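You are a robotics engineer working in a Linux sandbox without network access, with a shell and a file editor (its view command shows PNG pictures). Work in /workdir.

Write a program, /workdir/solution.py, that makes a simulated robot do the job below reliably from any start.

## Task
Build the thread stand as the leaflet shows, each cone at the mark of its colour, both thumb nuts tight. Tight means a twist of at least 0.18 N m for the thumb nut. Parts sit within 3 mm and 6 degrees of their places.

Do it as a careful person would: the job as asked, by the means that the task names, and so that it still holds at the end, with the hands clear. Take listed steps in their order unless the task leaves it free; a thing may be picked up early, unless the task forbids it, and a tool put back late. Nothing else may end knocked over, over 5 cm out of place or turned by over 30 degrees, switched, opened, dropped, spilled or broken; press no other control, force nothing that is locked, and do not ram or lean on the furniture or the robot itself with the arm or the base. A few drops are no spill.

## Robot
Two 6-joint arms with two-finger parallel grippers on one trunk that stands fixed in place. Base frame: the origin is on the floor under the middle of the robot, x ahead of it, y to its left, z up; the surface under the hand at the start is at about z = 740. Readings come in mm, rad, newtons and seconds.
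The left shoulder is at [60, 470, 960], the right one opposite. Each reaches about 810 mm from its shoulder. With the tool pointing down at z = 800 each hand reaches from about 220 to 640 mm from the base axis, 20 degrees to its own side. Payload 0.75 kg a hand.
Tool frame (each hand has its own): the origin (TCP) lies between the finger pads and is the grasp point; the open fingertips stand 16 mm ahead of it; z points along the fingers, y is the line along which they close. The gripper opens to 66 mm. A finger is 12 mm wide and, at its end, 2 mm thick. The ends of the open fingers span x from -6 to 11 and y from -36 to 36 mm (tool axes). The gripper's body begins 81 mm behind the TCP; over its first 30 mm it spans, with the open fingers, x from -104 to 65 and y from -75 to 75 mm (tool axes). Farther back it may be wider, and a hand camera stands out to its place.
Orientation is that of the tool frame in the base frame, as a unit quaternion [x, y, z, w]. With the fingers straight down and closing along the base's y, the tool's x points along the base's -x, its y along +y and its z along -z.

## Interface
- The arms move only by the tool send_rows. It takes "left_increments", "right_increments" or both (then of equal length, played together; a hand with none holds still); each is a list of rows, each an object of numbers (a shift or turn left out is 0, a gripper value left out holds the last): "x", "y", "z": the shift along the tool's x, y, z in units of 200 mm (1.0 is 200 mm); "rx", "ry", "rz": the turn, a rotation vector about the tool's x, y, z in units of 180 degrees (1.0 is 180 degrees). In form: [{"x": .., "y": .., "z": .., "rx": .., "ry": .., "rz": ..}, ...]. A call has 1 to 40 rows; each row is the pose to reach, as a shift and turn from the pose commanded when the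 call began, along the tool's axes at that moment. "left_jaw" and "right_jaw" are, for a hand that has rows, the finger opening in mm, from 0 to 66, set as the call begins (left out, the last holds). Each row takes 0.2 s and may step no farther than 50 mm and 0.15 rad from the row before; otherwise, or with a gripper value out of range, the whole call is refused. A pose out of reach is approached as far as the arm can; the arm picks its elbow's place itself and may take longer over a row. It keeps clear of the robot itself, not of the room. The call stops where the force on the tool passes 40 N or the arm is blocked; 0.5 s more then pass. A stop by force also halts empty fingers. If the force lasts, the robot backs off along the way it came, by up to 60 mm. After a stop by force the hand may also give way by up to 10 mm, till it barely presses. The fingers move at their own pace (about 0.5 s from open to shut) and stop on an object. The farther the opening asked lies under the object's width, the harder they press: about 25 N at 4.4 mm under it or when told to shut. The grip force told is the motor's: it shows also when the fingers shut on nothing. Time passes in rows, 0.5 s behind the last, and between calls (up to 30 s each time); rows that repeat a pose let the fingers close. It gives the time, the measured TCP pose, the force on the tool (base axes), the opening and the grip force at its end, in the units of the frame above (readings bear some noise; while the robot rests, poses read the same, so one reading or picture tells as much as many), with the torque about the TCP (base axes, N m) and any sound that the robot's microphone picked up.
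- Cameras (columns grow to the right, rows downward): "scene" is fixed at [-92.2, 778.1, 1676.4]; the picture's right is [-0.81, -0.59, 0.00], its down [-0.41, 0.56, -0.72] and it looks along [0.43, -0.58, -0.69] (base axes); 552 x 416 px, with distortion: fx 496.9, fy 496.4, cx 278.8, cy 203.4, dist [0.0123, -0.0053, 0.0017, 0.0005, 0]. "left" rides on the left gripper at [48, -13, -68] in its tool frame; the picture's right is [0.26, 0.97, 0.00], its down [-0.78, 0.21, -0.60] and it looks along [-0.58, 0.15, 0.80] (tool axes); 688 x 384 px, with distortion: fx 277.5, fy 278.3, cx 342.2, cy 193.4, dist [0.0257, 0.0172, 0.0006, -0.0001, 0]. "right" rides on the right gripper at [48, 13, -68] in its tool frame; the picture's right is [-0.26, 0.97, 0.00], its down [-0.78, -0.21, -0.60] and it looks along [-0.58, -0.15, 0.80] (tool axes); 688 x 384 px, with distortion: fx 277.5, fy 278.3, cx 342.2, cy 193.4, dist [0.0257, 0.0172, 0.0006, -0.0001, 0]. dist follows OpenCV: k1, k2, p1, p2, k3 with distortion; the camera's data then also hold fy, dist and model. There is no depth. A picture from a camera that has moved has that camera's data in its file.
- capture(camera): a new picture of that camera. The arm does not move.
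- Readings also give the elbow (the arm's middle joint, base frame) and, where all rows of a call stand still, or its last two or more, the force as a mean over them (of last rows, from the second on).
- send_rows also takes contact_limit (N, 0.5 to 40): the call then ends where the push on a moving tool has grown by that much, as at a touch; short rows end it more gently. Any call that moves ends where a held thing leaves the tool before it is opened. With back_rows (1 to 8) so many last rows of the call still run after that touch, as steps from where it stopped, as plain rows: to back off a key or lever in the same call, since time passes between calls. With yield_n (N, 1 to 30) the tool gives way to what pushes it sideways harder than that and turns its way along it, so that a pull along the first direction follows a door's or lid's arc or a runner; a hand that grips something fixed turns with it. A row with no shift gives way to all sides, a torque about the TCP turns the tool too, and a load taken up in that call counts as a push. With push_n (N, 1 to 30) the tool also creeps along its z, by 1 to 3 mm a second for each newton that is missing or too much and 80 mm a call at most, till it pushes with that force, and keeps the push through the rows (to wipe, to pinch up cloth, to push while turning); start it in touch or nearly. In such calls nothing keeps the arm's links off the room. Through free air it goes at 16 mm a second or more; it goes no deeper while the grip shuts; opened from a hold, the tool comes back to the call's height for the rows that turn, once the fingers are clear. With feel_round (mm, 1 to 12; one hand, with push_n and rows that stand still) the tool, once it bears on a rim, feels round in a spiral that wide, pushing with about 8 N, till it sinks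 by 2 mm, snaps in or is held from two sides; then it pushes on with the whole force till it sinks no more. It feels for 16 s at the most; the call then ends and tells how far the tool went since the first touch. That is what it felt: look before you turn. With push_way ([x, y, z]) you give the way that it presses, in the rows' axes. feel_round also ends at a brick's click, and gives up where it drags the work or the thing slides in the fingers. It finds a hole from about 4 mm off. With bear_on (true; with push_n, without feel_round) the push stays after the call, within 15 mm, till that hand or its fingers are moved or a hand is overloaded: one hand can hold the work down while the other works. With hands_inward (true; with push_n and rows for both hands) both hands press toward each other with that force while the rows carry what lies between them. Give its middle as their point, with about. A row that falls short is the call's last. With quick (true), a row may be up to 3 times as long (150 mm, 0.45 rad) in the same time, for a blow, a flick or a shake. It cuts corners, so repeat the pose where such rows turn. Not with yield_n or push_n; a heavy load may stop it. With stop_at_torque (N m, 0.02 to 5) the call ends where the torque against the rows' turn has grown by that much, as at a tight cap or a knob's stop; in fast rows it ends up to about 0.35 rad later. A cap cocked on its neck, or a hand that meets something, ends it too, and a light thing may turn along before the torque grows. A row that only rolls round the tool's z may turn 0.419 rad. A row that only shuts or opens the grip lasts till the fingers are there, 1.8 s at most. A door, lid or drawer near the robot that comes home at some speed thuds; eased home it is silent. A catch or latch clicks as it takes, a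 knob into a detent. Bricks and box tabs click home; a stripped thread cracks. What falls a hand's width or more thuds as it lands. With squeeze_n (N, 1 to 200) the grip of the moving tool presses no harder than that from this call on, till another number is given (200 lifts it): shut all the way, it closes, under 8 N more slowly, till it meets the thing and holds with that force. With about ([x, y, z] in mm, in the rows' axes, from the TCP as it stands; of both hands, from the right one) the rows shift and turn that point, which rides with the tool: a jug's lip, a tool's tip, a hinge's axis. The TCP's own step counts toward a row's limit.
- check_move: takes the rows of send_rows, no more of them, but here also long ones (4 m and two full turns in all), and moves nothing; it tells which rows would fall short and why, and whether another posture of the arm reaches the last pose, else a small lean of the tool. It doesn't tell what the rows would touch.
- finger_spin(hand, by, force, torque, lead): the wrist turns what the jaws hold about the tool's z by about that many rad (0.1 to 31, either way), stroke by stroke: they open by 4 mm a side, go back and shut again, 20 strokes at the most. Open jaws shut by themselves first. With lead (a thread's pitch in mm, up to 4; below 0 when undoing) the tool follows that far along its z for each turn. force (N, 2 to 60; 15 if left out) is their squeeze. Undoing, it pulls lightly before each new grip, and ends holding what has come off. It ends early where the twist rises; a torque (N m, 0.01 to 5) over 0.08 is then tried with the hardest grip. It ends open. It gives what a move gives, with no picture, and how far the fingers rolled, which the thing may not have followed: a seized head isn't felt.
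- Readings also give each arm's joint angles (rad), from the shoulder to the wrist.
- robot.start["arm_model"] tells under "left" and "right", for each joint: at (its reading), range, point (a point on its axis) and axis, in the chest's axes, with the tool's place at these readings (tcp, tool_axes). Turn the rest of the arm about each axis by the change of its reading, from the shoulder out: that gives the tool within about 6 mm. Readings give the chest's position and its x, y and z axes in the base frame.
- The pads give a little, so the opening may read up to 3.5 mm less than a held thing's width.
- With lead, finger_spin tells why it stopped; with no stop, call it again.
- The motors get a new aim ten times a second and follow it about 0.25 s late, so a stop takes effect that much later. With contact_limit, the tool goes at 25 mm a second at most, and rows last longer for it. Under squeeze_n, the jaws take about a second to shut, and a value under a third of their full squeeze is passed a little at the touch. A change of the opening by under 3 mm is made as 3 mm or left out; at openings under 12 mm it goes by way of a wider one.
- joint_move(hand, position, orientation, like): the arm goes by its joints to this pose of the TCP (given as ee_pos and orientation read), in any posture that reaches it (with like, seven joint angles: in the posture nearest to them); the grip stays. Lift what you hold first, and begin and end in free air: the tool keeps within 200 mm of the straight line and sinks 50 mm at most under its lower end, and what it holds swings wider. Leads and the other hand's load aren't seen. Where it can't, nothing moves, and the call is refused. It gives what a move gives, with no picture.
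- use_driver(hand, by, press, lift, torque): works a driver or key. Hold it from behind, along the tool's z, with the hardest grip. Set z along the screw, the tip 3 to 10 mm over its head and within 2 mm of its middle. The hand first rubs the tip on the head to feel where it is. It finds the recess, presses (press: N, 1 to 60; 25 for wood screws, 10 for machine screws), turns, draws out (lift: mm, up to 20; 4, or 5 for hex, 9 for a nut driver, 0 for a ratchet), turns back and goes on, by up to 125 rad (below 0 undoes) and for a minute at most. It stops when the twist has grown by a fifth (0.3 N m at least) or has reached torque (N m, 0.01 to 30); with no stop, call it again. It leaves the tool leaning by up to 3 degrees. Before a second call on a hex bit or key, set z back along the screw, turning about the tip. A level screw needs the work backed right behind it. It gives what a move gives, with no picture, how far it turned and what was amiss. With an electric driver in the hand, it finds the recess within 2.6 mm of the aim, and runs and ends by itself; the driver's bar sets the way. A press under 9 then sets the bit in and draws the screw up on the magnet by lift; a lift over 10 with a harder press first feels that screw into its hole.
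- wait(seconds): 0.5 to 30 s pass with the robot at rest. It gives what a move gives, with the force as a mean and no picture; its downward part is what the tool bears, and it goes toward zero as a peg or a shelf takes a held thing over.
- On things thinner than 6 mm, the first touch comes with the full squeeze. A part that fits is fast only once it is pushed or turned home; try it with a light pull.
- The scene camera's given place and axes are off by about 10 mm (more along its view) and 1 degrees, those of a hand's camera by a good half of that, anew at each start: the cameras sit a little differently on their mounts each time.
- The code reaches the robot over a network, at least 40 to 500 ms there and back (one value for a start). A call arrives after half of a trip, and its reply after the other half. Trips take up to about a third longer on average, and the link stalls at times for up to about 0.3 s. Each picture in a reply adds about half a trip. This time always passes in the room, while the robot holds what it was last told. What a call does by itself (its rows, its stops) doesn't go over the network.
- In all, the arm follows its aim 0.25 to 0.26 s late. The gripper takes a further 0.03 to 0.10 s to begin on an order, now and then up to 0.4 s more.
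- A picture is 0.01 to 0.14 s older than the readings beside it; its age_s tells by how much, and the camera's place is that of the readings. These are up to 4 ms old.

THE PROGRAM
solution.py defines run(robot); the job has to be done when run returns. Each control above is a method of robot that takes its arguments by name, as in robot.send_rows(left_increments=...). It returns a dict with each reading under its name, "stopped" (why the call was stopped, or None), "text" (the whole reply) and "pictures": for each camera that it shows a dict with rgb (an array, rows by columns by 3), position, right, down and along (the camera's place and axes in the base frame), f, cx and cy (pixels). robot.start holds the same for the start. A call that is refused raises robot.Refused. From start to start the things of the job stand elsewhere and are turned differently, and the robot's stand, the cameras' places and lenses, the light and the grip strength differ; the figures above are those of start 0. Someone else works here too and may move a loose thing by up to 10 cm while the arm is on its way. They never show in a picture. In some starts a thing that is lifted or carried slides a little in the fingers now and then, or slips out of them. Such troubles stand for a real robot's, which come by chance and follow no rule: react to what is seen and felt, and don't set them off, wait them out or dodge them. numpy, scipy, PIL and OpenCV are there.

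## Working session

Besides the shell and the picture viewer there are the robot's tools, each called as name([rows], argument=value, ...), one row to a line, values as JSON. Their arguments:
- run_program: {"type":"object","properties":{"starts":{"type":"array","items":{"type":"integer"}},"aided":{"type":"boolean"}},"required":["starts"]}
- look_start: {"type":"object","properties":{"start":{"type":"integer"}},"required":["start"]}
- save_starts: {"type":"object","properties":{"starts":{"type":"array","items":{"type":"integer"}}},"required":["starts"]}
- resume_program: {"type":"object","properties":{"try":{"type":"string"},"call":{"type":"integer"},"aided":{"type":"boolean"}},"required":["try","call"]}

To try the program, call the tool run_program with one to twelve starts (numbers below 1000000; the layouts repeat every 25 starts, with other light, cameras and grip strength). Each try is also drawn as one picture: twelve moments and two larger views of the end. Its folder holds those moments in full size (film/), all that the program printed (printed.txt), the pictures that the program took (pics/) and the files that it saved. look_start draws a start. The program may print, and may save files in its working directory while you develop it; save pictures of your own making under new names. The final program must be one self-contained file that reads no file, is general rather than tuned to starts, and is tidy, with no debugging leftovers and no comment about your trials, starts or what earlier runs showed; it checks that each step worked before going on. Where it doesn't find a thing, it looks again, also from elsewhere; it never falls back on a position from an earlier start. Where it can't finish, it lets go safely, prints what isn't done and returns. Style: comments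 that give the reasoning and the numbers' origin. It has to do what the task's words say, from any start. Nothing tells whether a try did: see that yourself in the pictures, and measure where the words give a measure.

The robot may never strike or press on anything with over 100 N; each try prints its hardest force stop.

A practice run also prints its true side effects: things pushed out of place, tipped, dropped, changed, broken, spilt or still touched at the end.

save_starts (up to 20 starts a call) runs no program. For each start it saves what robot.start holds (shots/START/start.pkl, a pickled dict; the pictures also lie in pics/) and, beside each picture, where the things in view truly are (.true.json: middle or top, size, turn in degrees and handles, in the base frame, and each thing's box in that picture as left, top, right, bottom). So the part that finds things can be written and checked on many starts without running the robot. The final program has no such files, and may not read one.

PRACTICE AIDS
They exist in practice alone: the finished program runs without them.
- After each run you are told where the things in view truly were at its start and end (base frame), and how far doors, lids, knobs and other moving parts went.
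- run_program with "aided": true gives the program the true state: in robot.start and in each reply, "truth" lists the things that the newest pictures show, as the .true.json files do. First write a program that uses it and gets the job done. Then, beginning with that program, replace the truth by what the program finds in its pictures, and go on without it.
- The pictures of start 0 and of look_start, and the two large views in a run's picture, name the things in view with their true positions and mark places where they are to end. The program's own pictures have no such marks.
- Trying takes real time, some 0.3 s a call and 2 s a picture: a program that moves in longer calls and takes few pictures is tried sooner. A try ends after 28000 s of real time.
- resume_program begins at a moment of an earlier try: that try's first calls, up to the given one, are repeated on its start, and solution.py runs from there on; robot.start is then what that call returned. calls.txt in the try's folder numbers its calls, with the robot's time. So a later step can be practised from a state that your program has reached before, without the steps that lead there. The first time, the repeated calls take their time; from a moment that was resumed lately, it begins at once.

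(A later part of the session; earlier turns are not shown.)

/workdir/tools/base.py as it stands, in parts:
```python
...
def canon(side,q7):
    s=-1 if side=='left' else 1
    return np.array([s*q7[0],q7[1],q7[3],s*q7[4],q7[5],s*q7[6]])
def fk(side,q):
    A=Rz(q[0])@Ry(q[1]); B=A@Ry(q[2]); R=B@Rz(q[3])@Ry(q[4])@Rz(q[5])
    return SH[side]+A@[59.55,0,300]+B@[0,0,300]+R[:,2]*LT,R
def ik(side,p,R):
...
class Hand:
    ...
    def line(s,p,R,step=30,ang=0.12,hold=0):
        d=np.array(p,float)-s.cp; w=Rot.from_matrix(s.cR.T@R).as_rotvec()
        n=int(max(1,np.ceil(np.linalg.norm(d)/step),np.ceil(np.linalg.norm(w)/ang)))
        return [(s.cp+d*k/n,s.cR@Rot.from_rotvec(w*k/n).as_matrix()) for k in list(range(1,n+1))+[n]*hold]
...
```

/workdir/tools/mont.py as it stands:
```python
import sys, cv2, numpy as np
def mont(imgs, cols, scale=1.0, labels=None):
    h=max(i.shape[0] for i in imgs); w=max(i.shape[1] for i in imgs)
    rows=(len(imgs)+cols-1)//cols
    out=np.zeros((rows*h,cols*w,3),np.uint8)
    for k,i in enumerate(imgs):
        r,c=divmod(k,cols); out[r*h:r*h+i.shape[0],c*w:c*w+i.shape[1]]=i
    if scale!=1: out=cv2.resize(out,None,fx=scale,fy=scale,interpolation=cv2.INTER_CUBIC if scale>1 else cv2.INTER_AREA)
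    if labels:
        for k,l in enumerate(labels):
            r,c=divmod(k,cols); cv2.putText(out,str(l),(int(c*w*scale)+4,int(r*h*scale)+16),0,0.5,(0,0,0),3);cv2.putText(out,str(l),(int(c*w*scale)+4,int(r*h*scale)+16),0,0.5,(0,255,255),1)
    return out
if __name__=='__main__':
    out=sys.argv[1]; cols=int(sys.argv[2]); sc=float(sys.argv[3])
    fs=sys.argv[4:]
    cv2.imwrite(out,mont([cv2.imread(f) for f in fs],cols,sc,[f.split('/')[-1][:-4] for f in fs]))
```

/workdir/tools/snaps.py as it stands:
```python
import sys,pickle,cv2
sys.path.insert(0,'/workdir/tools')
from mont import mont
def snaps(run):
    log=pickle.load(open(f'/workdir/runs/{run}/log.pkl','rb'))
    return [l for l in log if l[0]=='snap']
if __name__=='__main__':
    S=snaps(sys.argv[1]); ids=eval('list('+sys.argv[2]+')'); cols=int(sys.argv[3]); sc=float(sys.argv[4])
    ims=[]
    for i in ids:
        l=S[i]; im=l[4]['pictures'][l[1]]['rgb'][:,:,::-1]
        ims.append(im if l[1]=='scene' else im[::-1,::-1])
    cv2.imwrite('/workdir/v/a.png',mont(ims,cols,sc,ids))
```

View /workdir/v/a.png

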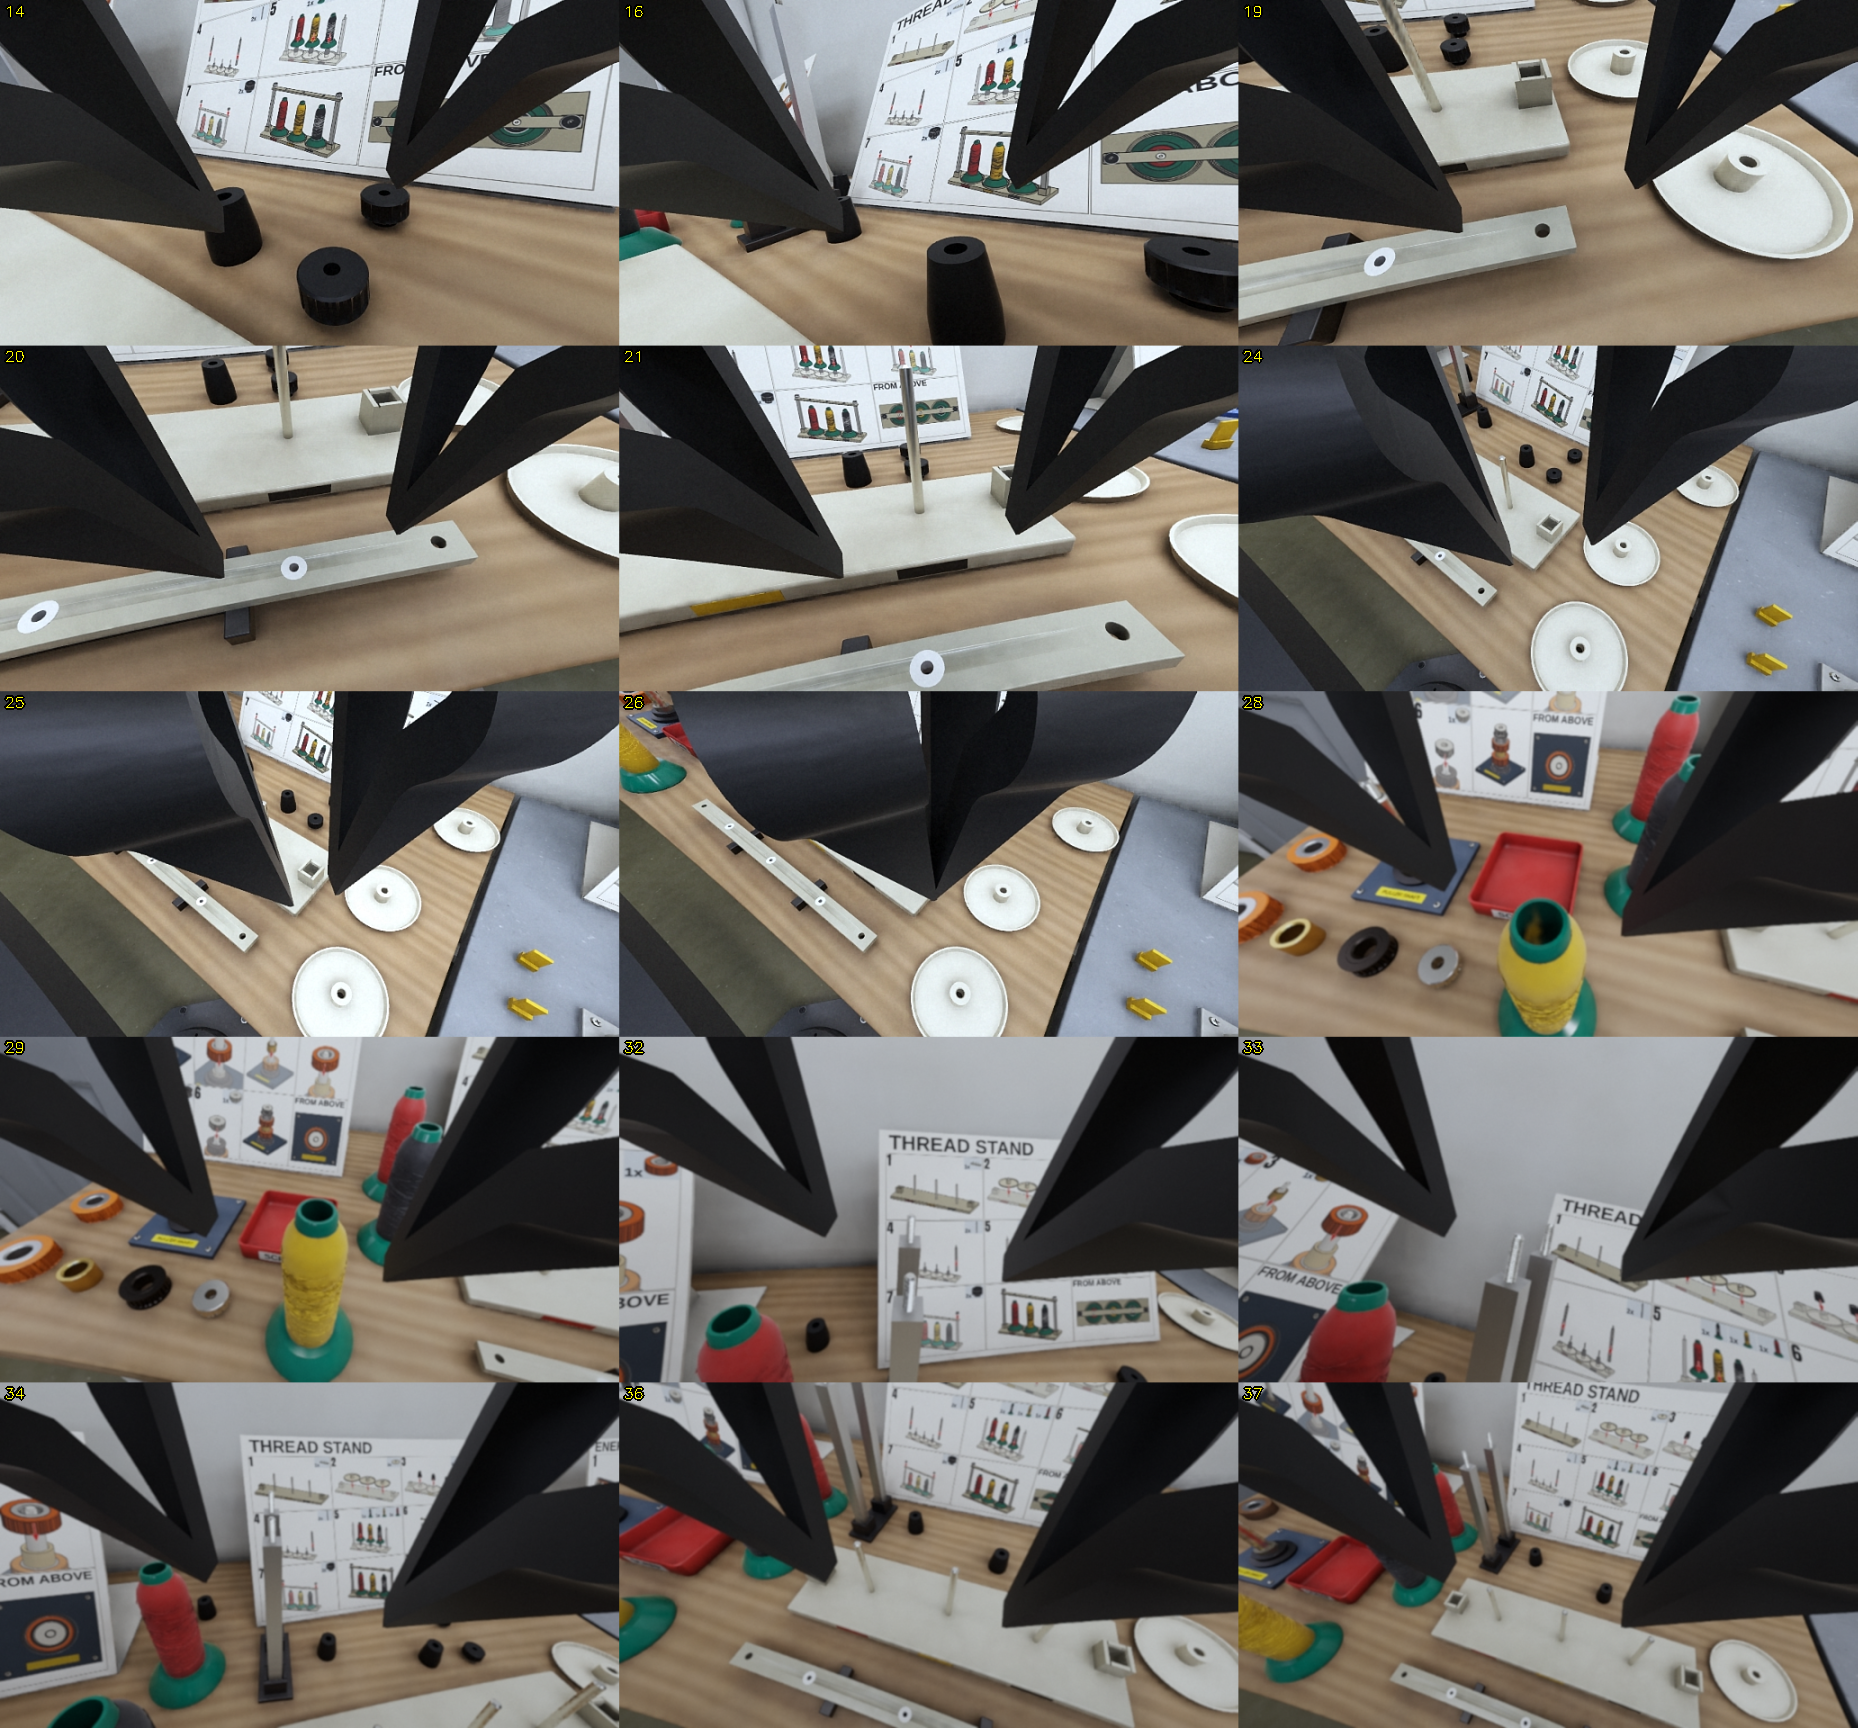

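```bash
cd /workdir; python3 - <<'EOF'
import sys; sys.path.insert(0,'tools')
from snaps import *
import numpy as np
S=snaps('004_start0')
print(S[5][4]['truth'][:3]); print({k:v for k,v in S[5][4]['pictures']['right'].items() if k!='rgb'}); print(S[5][4].keys())
def crop(i,x0,y0,w,h,s):
    im=S[i][4]['pictures'][S[i][1]]['rgb'][::-1,::-1,::-1]
    return cv2.resize(im[y0:y0+h,x0:x0+w],None,fx=s,fy=s,interpolation=cv2.INTER_CUBIC)
def g(im,ga): return (255*(im/255.)**ga).astype(np.uint8)
ims=[crop(7,280,170,120,120,4),crop(8,270,210,120,120,4),crop(11,290,160,120,120,4),g(crop(14,310,260,120,120,4),.5),g(crop(16,568,250,120,120,4),.5),g(crop(16,330,255,120,120,4),.5),crop(21,400,150,120,120,4),crop(21,568,160,120,120,4)]
cv2.imwrite('v/a.png',mont(ims,4))
EOF
```

```text
[{'name': 'thread stand foot', 'centre': [437.0, 80.0, 797.0], 'size': [410.0, 116.0, 115.0], 'yaw': -89.0, 'tilt': 0, 'foot_top_z': [740.0, 855.0]}, {'name': 'square post', 'centre': [546.0, 249.0, 866.0], 'size': [16.0, 16.0, 237.0], 'yaw': -96.0, 'tilt': 0, 'foot_top_z': [748.0, 985.0]}, {'name': 'square post', 'centre': [605.0, 242.0, 866.0], 'size': [16.0, 16.0, 237.0], 'yaw': -96.0, 'tilt': 0, 'foot_top_z': [748.0, 985.0]}]
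{'position': array([ 388.2, -135.9,  970.2]), 'right': array([-4.887e-01,  8.725e-01,  6.000e-04]), 'down': array([0.6966, 0.3898, 0.6023]), 'along': array([ 0.5254,  0.2947, -0.7982]), 'f': 277.5, 'cx': 342.2, 'cy': 193.4, 'fy': 278.3, 'dist': array([ 0.0257,  0.0172,  0.0006, -0.0001,  0.    ]), 'model': 'radial', 'age_s': 0.028}
dict_keys(['stopped', 'text', 'taken', 'truth', 'pictures'])
```

View /workdir/v/a.png

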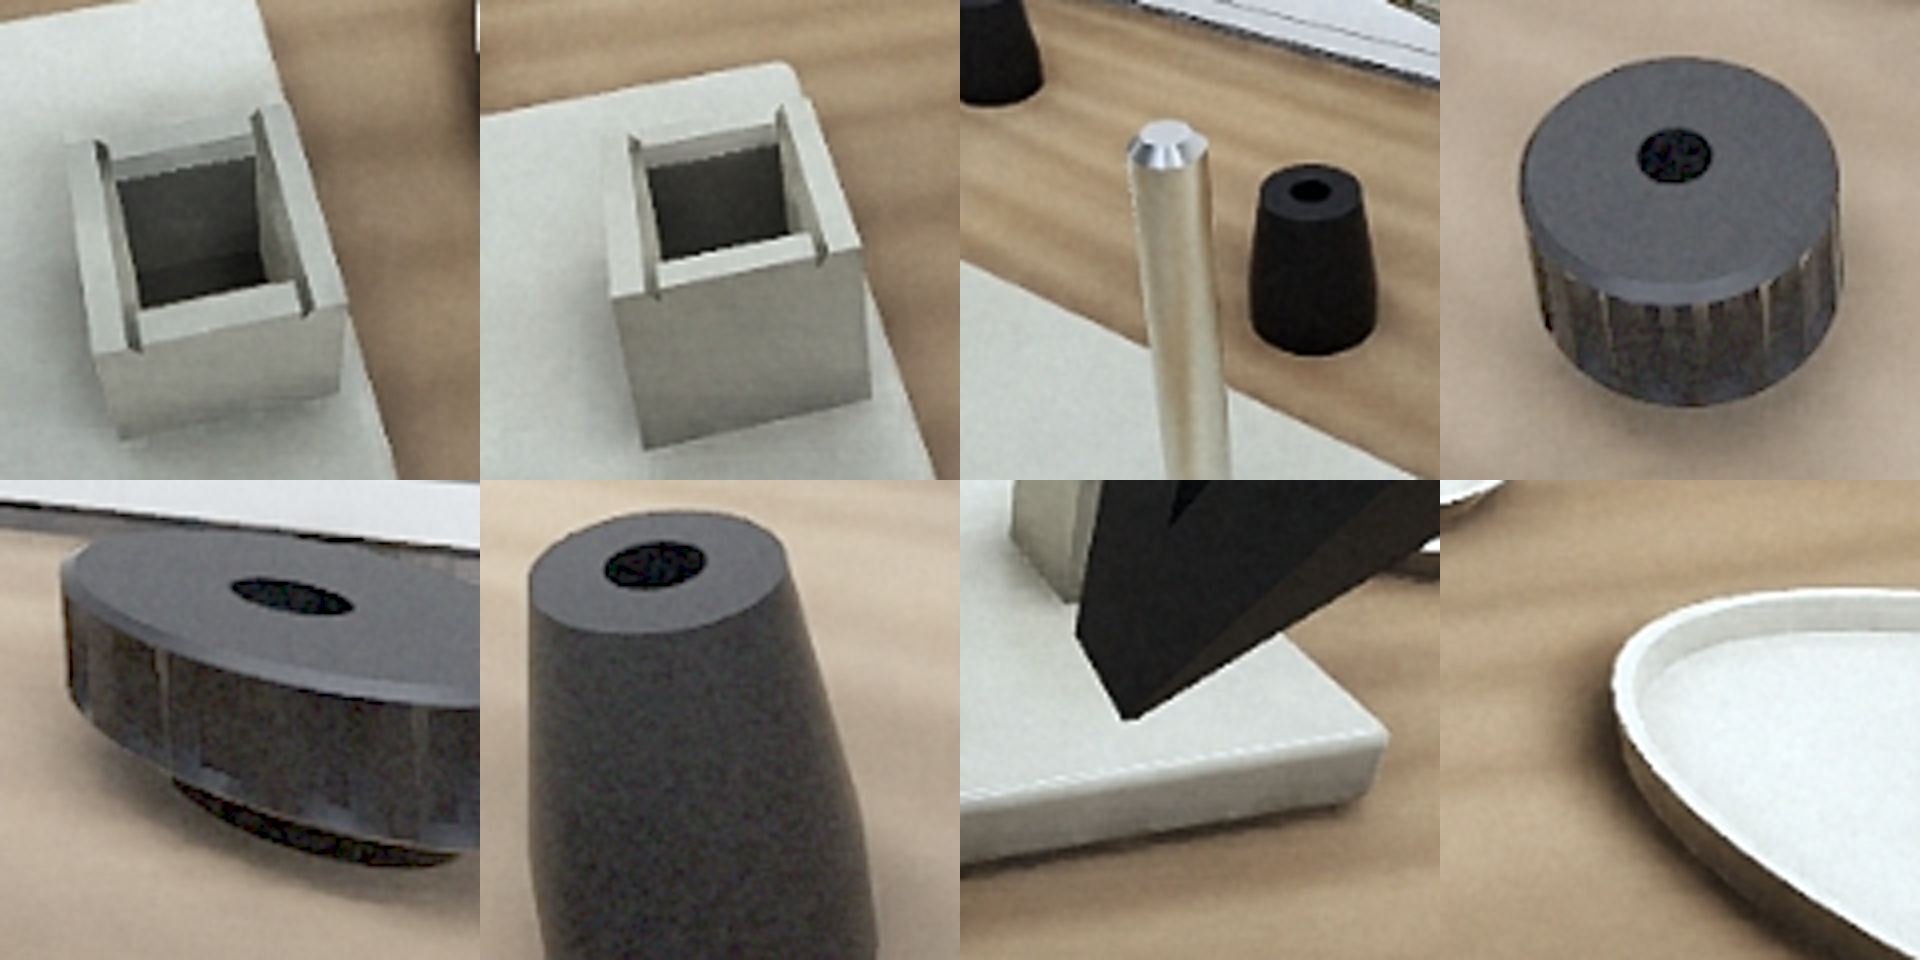

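```bash
cd /workdir; cat > tools/sfm.py <<'EOF'
import sys; sys.path.insert(0,'/workdir/tools')
from snaps import *
from base import *
from scipy.optimize import least_squares
from scipy.sparse import lil_matrix
def cam(pic):
    R=np.array([pic['right'],pic['down'],pic['along']]).T
    u,_,v=np.linalg.svd(R); return np.array(pic['position']),u@v
def Kof(pic): return np.array([[pic['f'],0,pic['cx']],[0,pic['fy'],pic['cy']],[0,0,1]])
S=snaps('004_start0')
ids=list(range(1,24))
pics=[S[i][4]['pictures']['right'] for i in ids]
med=np.percentile(np.array([p['rgb'].mean(2) for p in pics]),90,axis=0)
mask=cv2.erode((med>90).astype(np.uint8),np.ones((9,9)))*255
sift=cv2.SIFT_create(contrastThreshold=0.015)
F=[]
for p in pics:
    g=cv2.resize(cv2.cvtColor(p['rgb'],cv2.COLOR_RGB2GRAY),None,fx=2,fy=2,interpolation=cv2.INTER_CUBIC)
    k,d=sift.detectAndCompute(g,cv2.resize(mask,None,fx=2,fy=2))
    uv=(np.array([x.pt for x in k])-0.25+0.5)/2-0.5
    n=cv2.undistortPoints(uv[:,None],Kof(p),p['dist'])[:,0]
    F.append((n,d))
bf=cv2.BFMatcher()
par={}
def find(a):
    while par.setdefault(a,a)!=a: a=par[a]
    return a
for i in range(len(ids)):
    for j in range(i):
        m=[a for a,b in bf.knnMatch(F[i][1],F[j][1],k=2) if a.distance<0.7*b.distance]
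        if len(m)<15: continue
        a=F[i][0][[x.queryIdx for x in m]]; b=F[j][0][[x.trainIdx for x in m]]
        E,ok=cv2.findEssentialMat(a,b,np.eye(3),cv2.RANSAC,0.999,0.7/277)
        if ok is None or ok.sum()<15: continue
        for x,o in zip(m,ok[:,0]):
            if o: par[find((i,x.queryIdx))]=find((j,x.trainIdx))
tr={}
for a in list(par): tr.setdefault(find(a),[]).append(a)
C=[cam(p) for p in pics]
X=[];obs=[]
for t in tr.values():
    if len(t)<3 or len(set(a[0] for a in t))<len(t): continue
    A=np.zeros((3,3));b=np.zeros(3)
    for i,k in t:
        d=C[i][1]@np.r_[F[i][0][k],1]; d/=np.linalg.norm(d); P=np.eye(3)-np.outer(d,d); A+=P; b+=P@C[i][0]
    if np.linalg.eigvalsh(A)[0]<0.01: continue
    x=np.linalg.solve(A,b)
    if x[0]<510 or x[0]>1100: continue
    e=[ (lambda y:np.linalg.norm(y[:2]/y[2]-F[i][0][k]))(C[i][1].T@(x-C[i][0])) for i,k in t]
    if max(e)>0.08: continue
    for i,k in t: obs.append((i,len(X),*F[i][0][k]))
    X.append(x)
X=np.array(X);obs=np.array(obs);ci=obs[:,0].astype(int);xi=obs[:,1].astype(int);n=len(ids)
print(len(X),np.bincount(ci))
C0=np.array([c[0] for c in C]);R0=np.array([c[1] for c in C])
def res(v):
    c=v[:6*n].reshape(n,6);Y=X+v[6*n:].reshape(-1,3)
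    R=Rot.from_rotvec(c[:,3:]/100).as_matrix()@R0
    y=np.einsum('nji,nj->ni',R[ci],Y[xi]-(C0+c[:,:3])[ci])
    r=(y[:,:2]/y[:,2:]-obs[:,2:])*277/0.3
    m=np.linalg.norm(r,axis=1,keepdims=True); r=r*np.sqrt(np.log1p(m*m/4)*4)/(m+1e-9)
    return np.r_[r.ravel(),(c/[5,5,5,5,5,5]).ravel()]
J=lil_matrix((2*len(obs)+6*n,6*n+3*len(X)))
for k in range(len(obs)):
    J[2*k:2*k+2,6*ci[k]:6*ci[k]+6]=1;J[2*k:2*k+2,6*n+3*xi[k]:6*n+3*xi[k]+3]=1
for k in range(6*n):J[2*len(obs)+k,k]=1
from scipy.optimize._numdiff import approx_derivative, group_columns
from scipy.sparse.linalg import spsolve
import scipy.sparse as sp
v=np.zeros(J.shape[1]); gr=group_columns(J)
def raw(v):
    c=v[:6*n].reshape(n,6);Y=X+v[6*n:].reshape(-1,3)
    R=Rot.from_rotvec(c[:,3:]/100).as_matrix()@R0
    y=np.einsum('nji,nj->ni',R[ci],Y[xi]-(C0+c[:,:3])[ci])
    return np.r_[((y[:,:2]/y[:,2:]-obs[:,2:])*277/0.3).ravel(),(c/5).ravel()]
for it in range(30):
    r=raw(v); Jv=approx_derivative(raw,v,method='2-point',sparsity=(J,gr),abs_step=1e-4)
    m=np.linalg.norm(r[:2*len(obs)].reshape(-1,2),axis=1); sc=max(2,20*0.7**it)
    w=np.r_[np.repeat(1/(1+(m/sc)**2),2),np.ones(6*n)]
    W=sp.diags(w); v-=spsolve((Jv.T@W@Jv+1e-4*sp.eye(len(v))).tocsc(),Jv.T@(w*r))
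print('median px',np.median(m)*0.3)
c=v[:6*n].reshape(n,6)
log=pickle.load(open('/workdir/runs/004_start0/log.pkl','rb'))
out=[]
for k,i in enumerate(ids):
    j=[a for a,l in enumerate(log) if l is not None and l[0]=='snap'][i]; o=log[j-1][4]
    q=canon('right',o['right_joint angles']); p,R=fk('right',q)
    dR=Rot.from_rotvec(c[k,3:]/100).as_matrix()
    pt=C0[k]+c[k,:3]+dR@(p-C0[k]); qt=ik('right',pt,dR@R)
    print(i,(ci==k).sum(),'tcp',pt-p,'rot',np.degrees(c[k,3:]/100),'dq',None if qt is None else np.round((qt-q)*1000),'q',q)
    out.append((i,C0[k]+c[k,:3],dR@R0[k]))
pickle.dump((out,X+v[6*n:].reshape(-1,3)),open('/workdir/v/sfm.pkl','wb'))
EOF
time python3 tools/sfm.py
```

```text
961 [195  93   7 172 262 149  40 119 242 283 293 392 374 309 202 182 405  91  10   2 184 143 188]
median px 0.1725664662565146
1 195 tcp [-1.49 -1.03 -0.39] rot [-0.21 -0.    0.62] dq [ 1. -4.  9. -3. -2. -9.] q [0.56 0.5  1.38 0.   1.26 0.  ]
2 93 tcp [-2.28 -0.86  0.57] rot [-0.16  0.27  0.9 ] dq [  1.  -5.   7.   0.   4. -15.] q [0.56 0.6  1.44 0.   1.09 0.  ]
3 7 tcp [-2.88  0.58 -3.06] rot [ 0.03 -0.75  0.77] dq [  7.  -7.  25.  -8. -30.  -2.] q [0.56 0.67 1.47 0.   0.99 0.  ]
4 172 tcp [-1.72 -0.29 -0.06] rot [-0.22  0.14  0.61] dq [ 2. -3.  5. -2.  2. -7.] q [0.56 0.55 1.37 0.   1.26 0.  ]
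5 262 tcp [ 0.98 -0.62 -1.13] rot [-0.03 -0.28  0.57] dq [ -1.  -0.   5.  -4.  -7. -10.] q [ 0.77  0.62  1.18 -0.    1.33  0.  ]
6 149 tcp [ 0.72 -0.17  0.74] rot [-0.08 -0.    0.71] dq [ -1.   1.  -5.  -1.   4. -13.] q [ 0.77  0.68  1.24 -0.    1.22  0.  ]
7 40 tcp [-0.25 -0.91  0.34] rot [ 0.54 -0.51  1.37] dq [ -1. -12.  21.   1. -22. -25.] q [ 0.77  0.71  1.31 -0.01  1.13  0.77]
8 119 tcp [-2.14  3.91  3.28] rot [0.14 0.1  1.77] dq [  5.  -8.   0.  11.  -5. -34.] q [ 0.92  0.55  1.65 -0.52  0.77  1.26]
9 242 tcp [ 0.87 -0.2  -0.36] rot [-0.09 -0.21  0.45] dq [-0.  1. -0. -4. -2. -7.] q [ 0.78  0.62  1.18 -0.01  1.34  0.01]
10 283 tcp [ 2.93 -0.9   0.61] rot [-0.05 -0.08  0.42] dq [ -5.   6. -12.  -1.   6. -12.] q [ 0.86  0.78  0.9  -0.01  1.38  0.  ]
11 293 tcp [1.32 0.34 0.56] rot [-0.25 -0.49  1.11] dq [ -1.   2.  -4.  -1.   0. -22.] q [ 0.86  0.56  1.45 -0.01  0.72  0.  ]
12 392 tcp [ 0.35 -0.45 -0.48] rot [-0.57 -0.59  0.92] dq [  1.  -0.   2.  -8.  -3. -15.] q [ 0.74  0.57  1.36 -0.    0.7   0.  ]
13 374 tcp [-0.51 -1.   -0.3 ] rot [-0.54 -0.53  1.02] dq [  0.  -4.   8.  -5.  -5. -18.] q [ 0.73  0.79  1.2  -0.    0.64 -0.  ]
14 309 tcp [-1.33 -0.94 -0.06] rot [-0.57 -0.52  1.1 ] dq [  1.  -6.  11.  -4.  -6. -19.] q [ 0.73  0.86  1.2  -0.    0.55  0.  ]
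15 202 tcp [-0.11 -0.37 -0.12] rot [-0.62 -0.69  1.22] dq [ -1.  -1.   3.   4.  -3. -30.] q [ 0.8   0.9   1.14 -0.01  0.41  0.01]
16 182 tcp [-0.97 -0.22  0.21] rot [-0.75 -0.71  1.15] dq [  0.  -3.   5.   4.  -2. -30.] q [ 0.8   0.92  1.16 -0.02  0.27  0.02]
17 405 tcp [ 0.05 -0.23 -0.34] rot [-0.55 -0.6   0.96] dq [  1.  -0.   3.  -8.  -3. -14.] q [ 0.74  0.61  1.35 -0.    0.68 -0.  ]
18 91 tcp [ 1.11  4.49 -2.08] rot [ 0.66 -1.14  0.88] dq [  8.   4.   2. -12. -26.  -2.] q [ 0.98  0.38  1.63 -0.01  1.15  0.98]
19 10 tcp [1.16 5.28 0.05] rot [ 0.63 -0.85  1.14] dq [  7.   4.  -7.  -8. -14.  -8.] q [ 0.99  0.5   1.71 -0.01  0.92  0.99]
20 2 tcp [0.1  2.75 1.2 ] rot [ 0.71 -0.79  1.4 ] dq [  5.  -5.   6.  -7. -18. -16.] q [ 1.07  0.69  1.38 -0.01  1.07  1.07]
21 184 tcp [0.86 7.19 3.3 ] rot [ 0.45 -0.23  1.19] dq [  4.   6. -24.   3.   2. -20.] q [ 1.14  0.66  1.46 -0.4   0.95  1.35]
22 143 tcp [3.62 2.55 0.52] rot [ 0.89 -0.79  0.82] dq [ -2.  -1.  -0.  -5. -19. -15.] q [ 1.07  0.59  1.24 -0.01  1.35  1.07]
23 188 tcp [2.08 3.26 1.69] rot [ 0.05 -0.06  0.43] dq [  2.  10. -19.  -0.   7.  -6.] q [ 0.85  0.05  1.74 -0.01  1.37  0.01]
real	0m44.169s
user	0m56.508s
sys	0m0.771s
```

```bash
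cd /workdir; python3 - <<'EOF'
import sys; sys.path.insert(0,'tools')
from snaps import *
import numpy as np
S=snaps('004_start0')
def g(im,ga): return (255*(im/255.)**ga).astype(np.uint8)
ims=[]
for i in (3,24,25,26):
    im=g(S[i][4]['pictures']['right']['rgb'][:,:,::-1],0.45)
    im=cv2.resize(im,None,fx=1.4,fy=1.4,interpolation=cv2.INTER_CUBIC)
    for x in range(0,688,50): cv2.line(im,(int(x*1.4),0),(int(x*1.4),8),(0,0,255),1); cv2.putText(im,str(x),(int(x*1.4),20),0,0.4,(0,0,255))
    for y in range(0,384,50): cv2.line(im,(0,int(y*1.4)),(8,int(y*1.4)),(0,0,255),1); cv2.putText(im,str(y),(10,int(y*1.4)+4),0,0.4,(0,0,255))
    ims.append(im)
cv2.imwrite('v/a.png',mont(ims,2))
EOF
```

```text
(no output)
```

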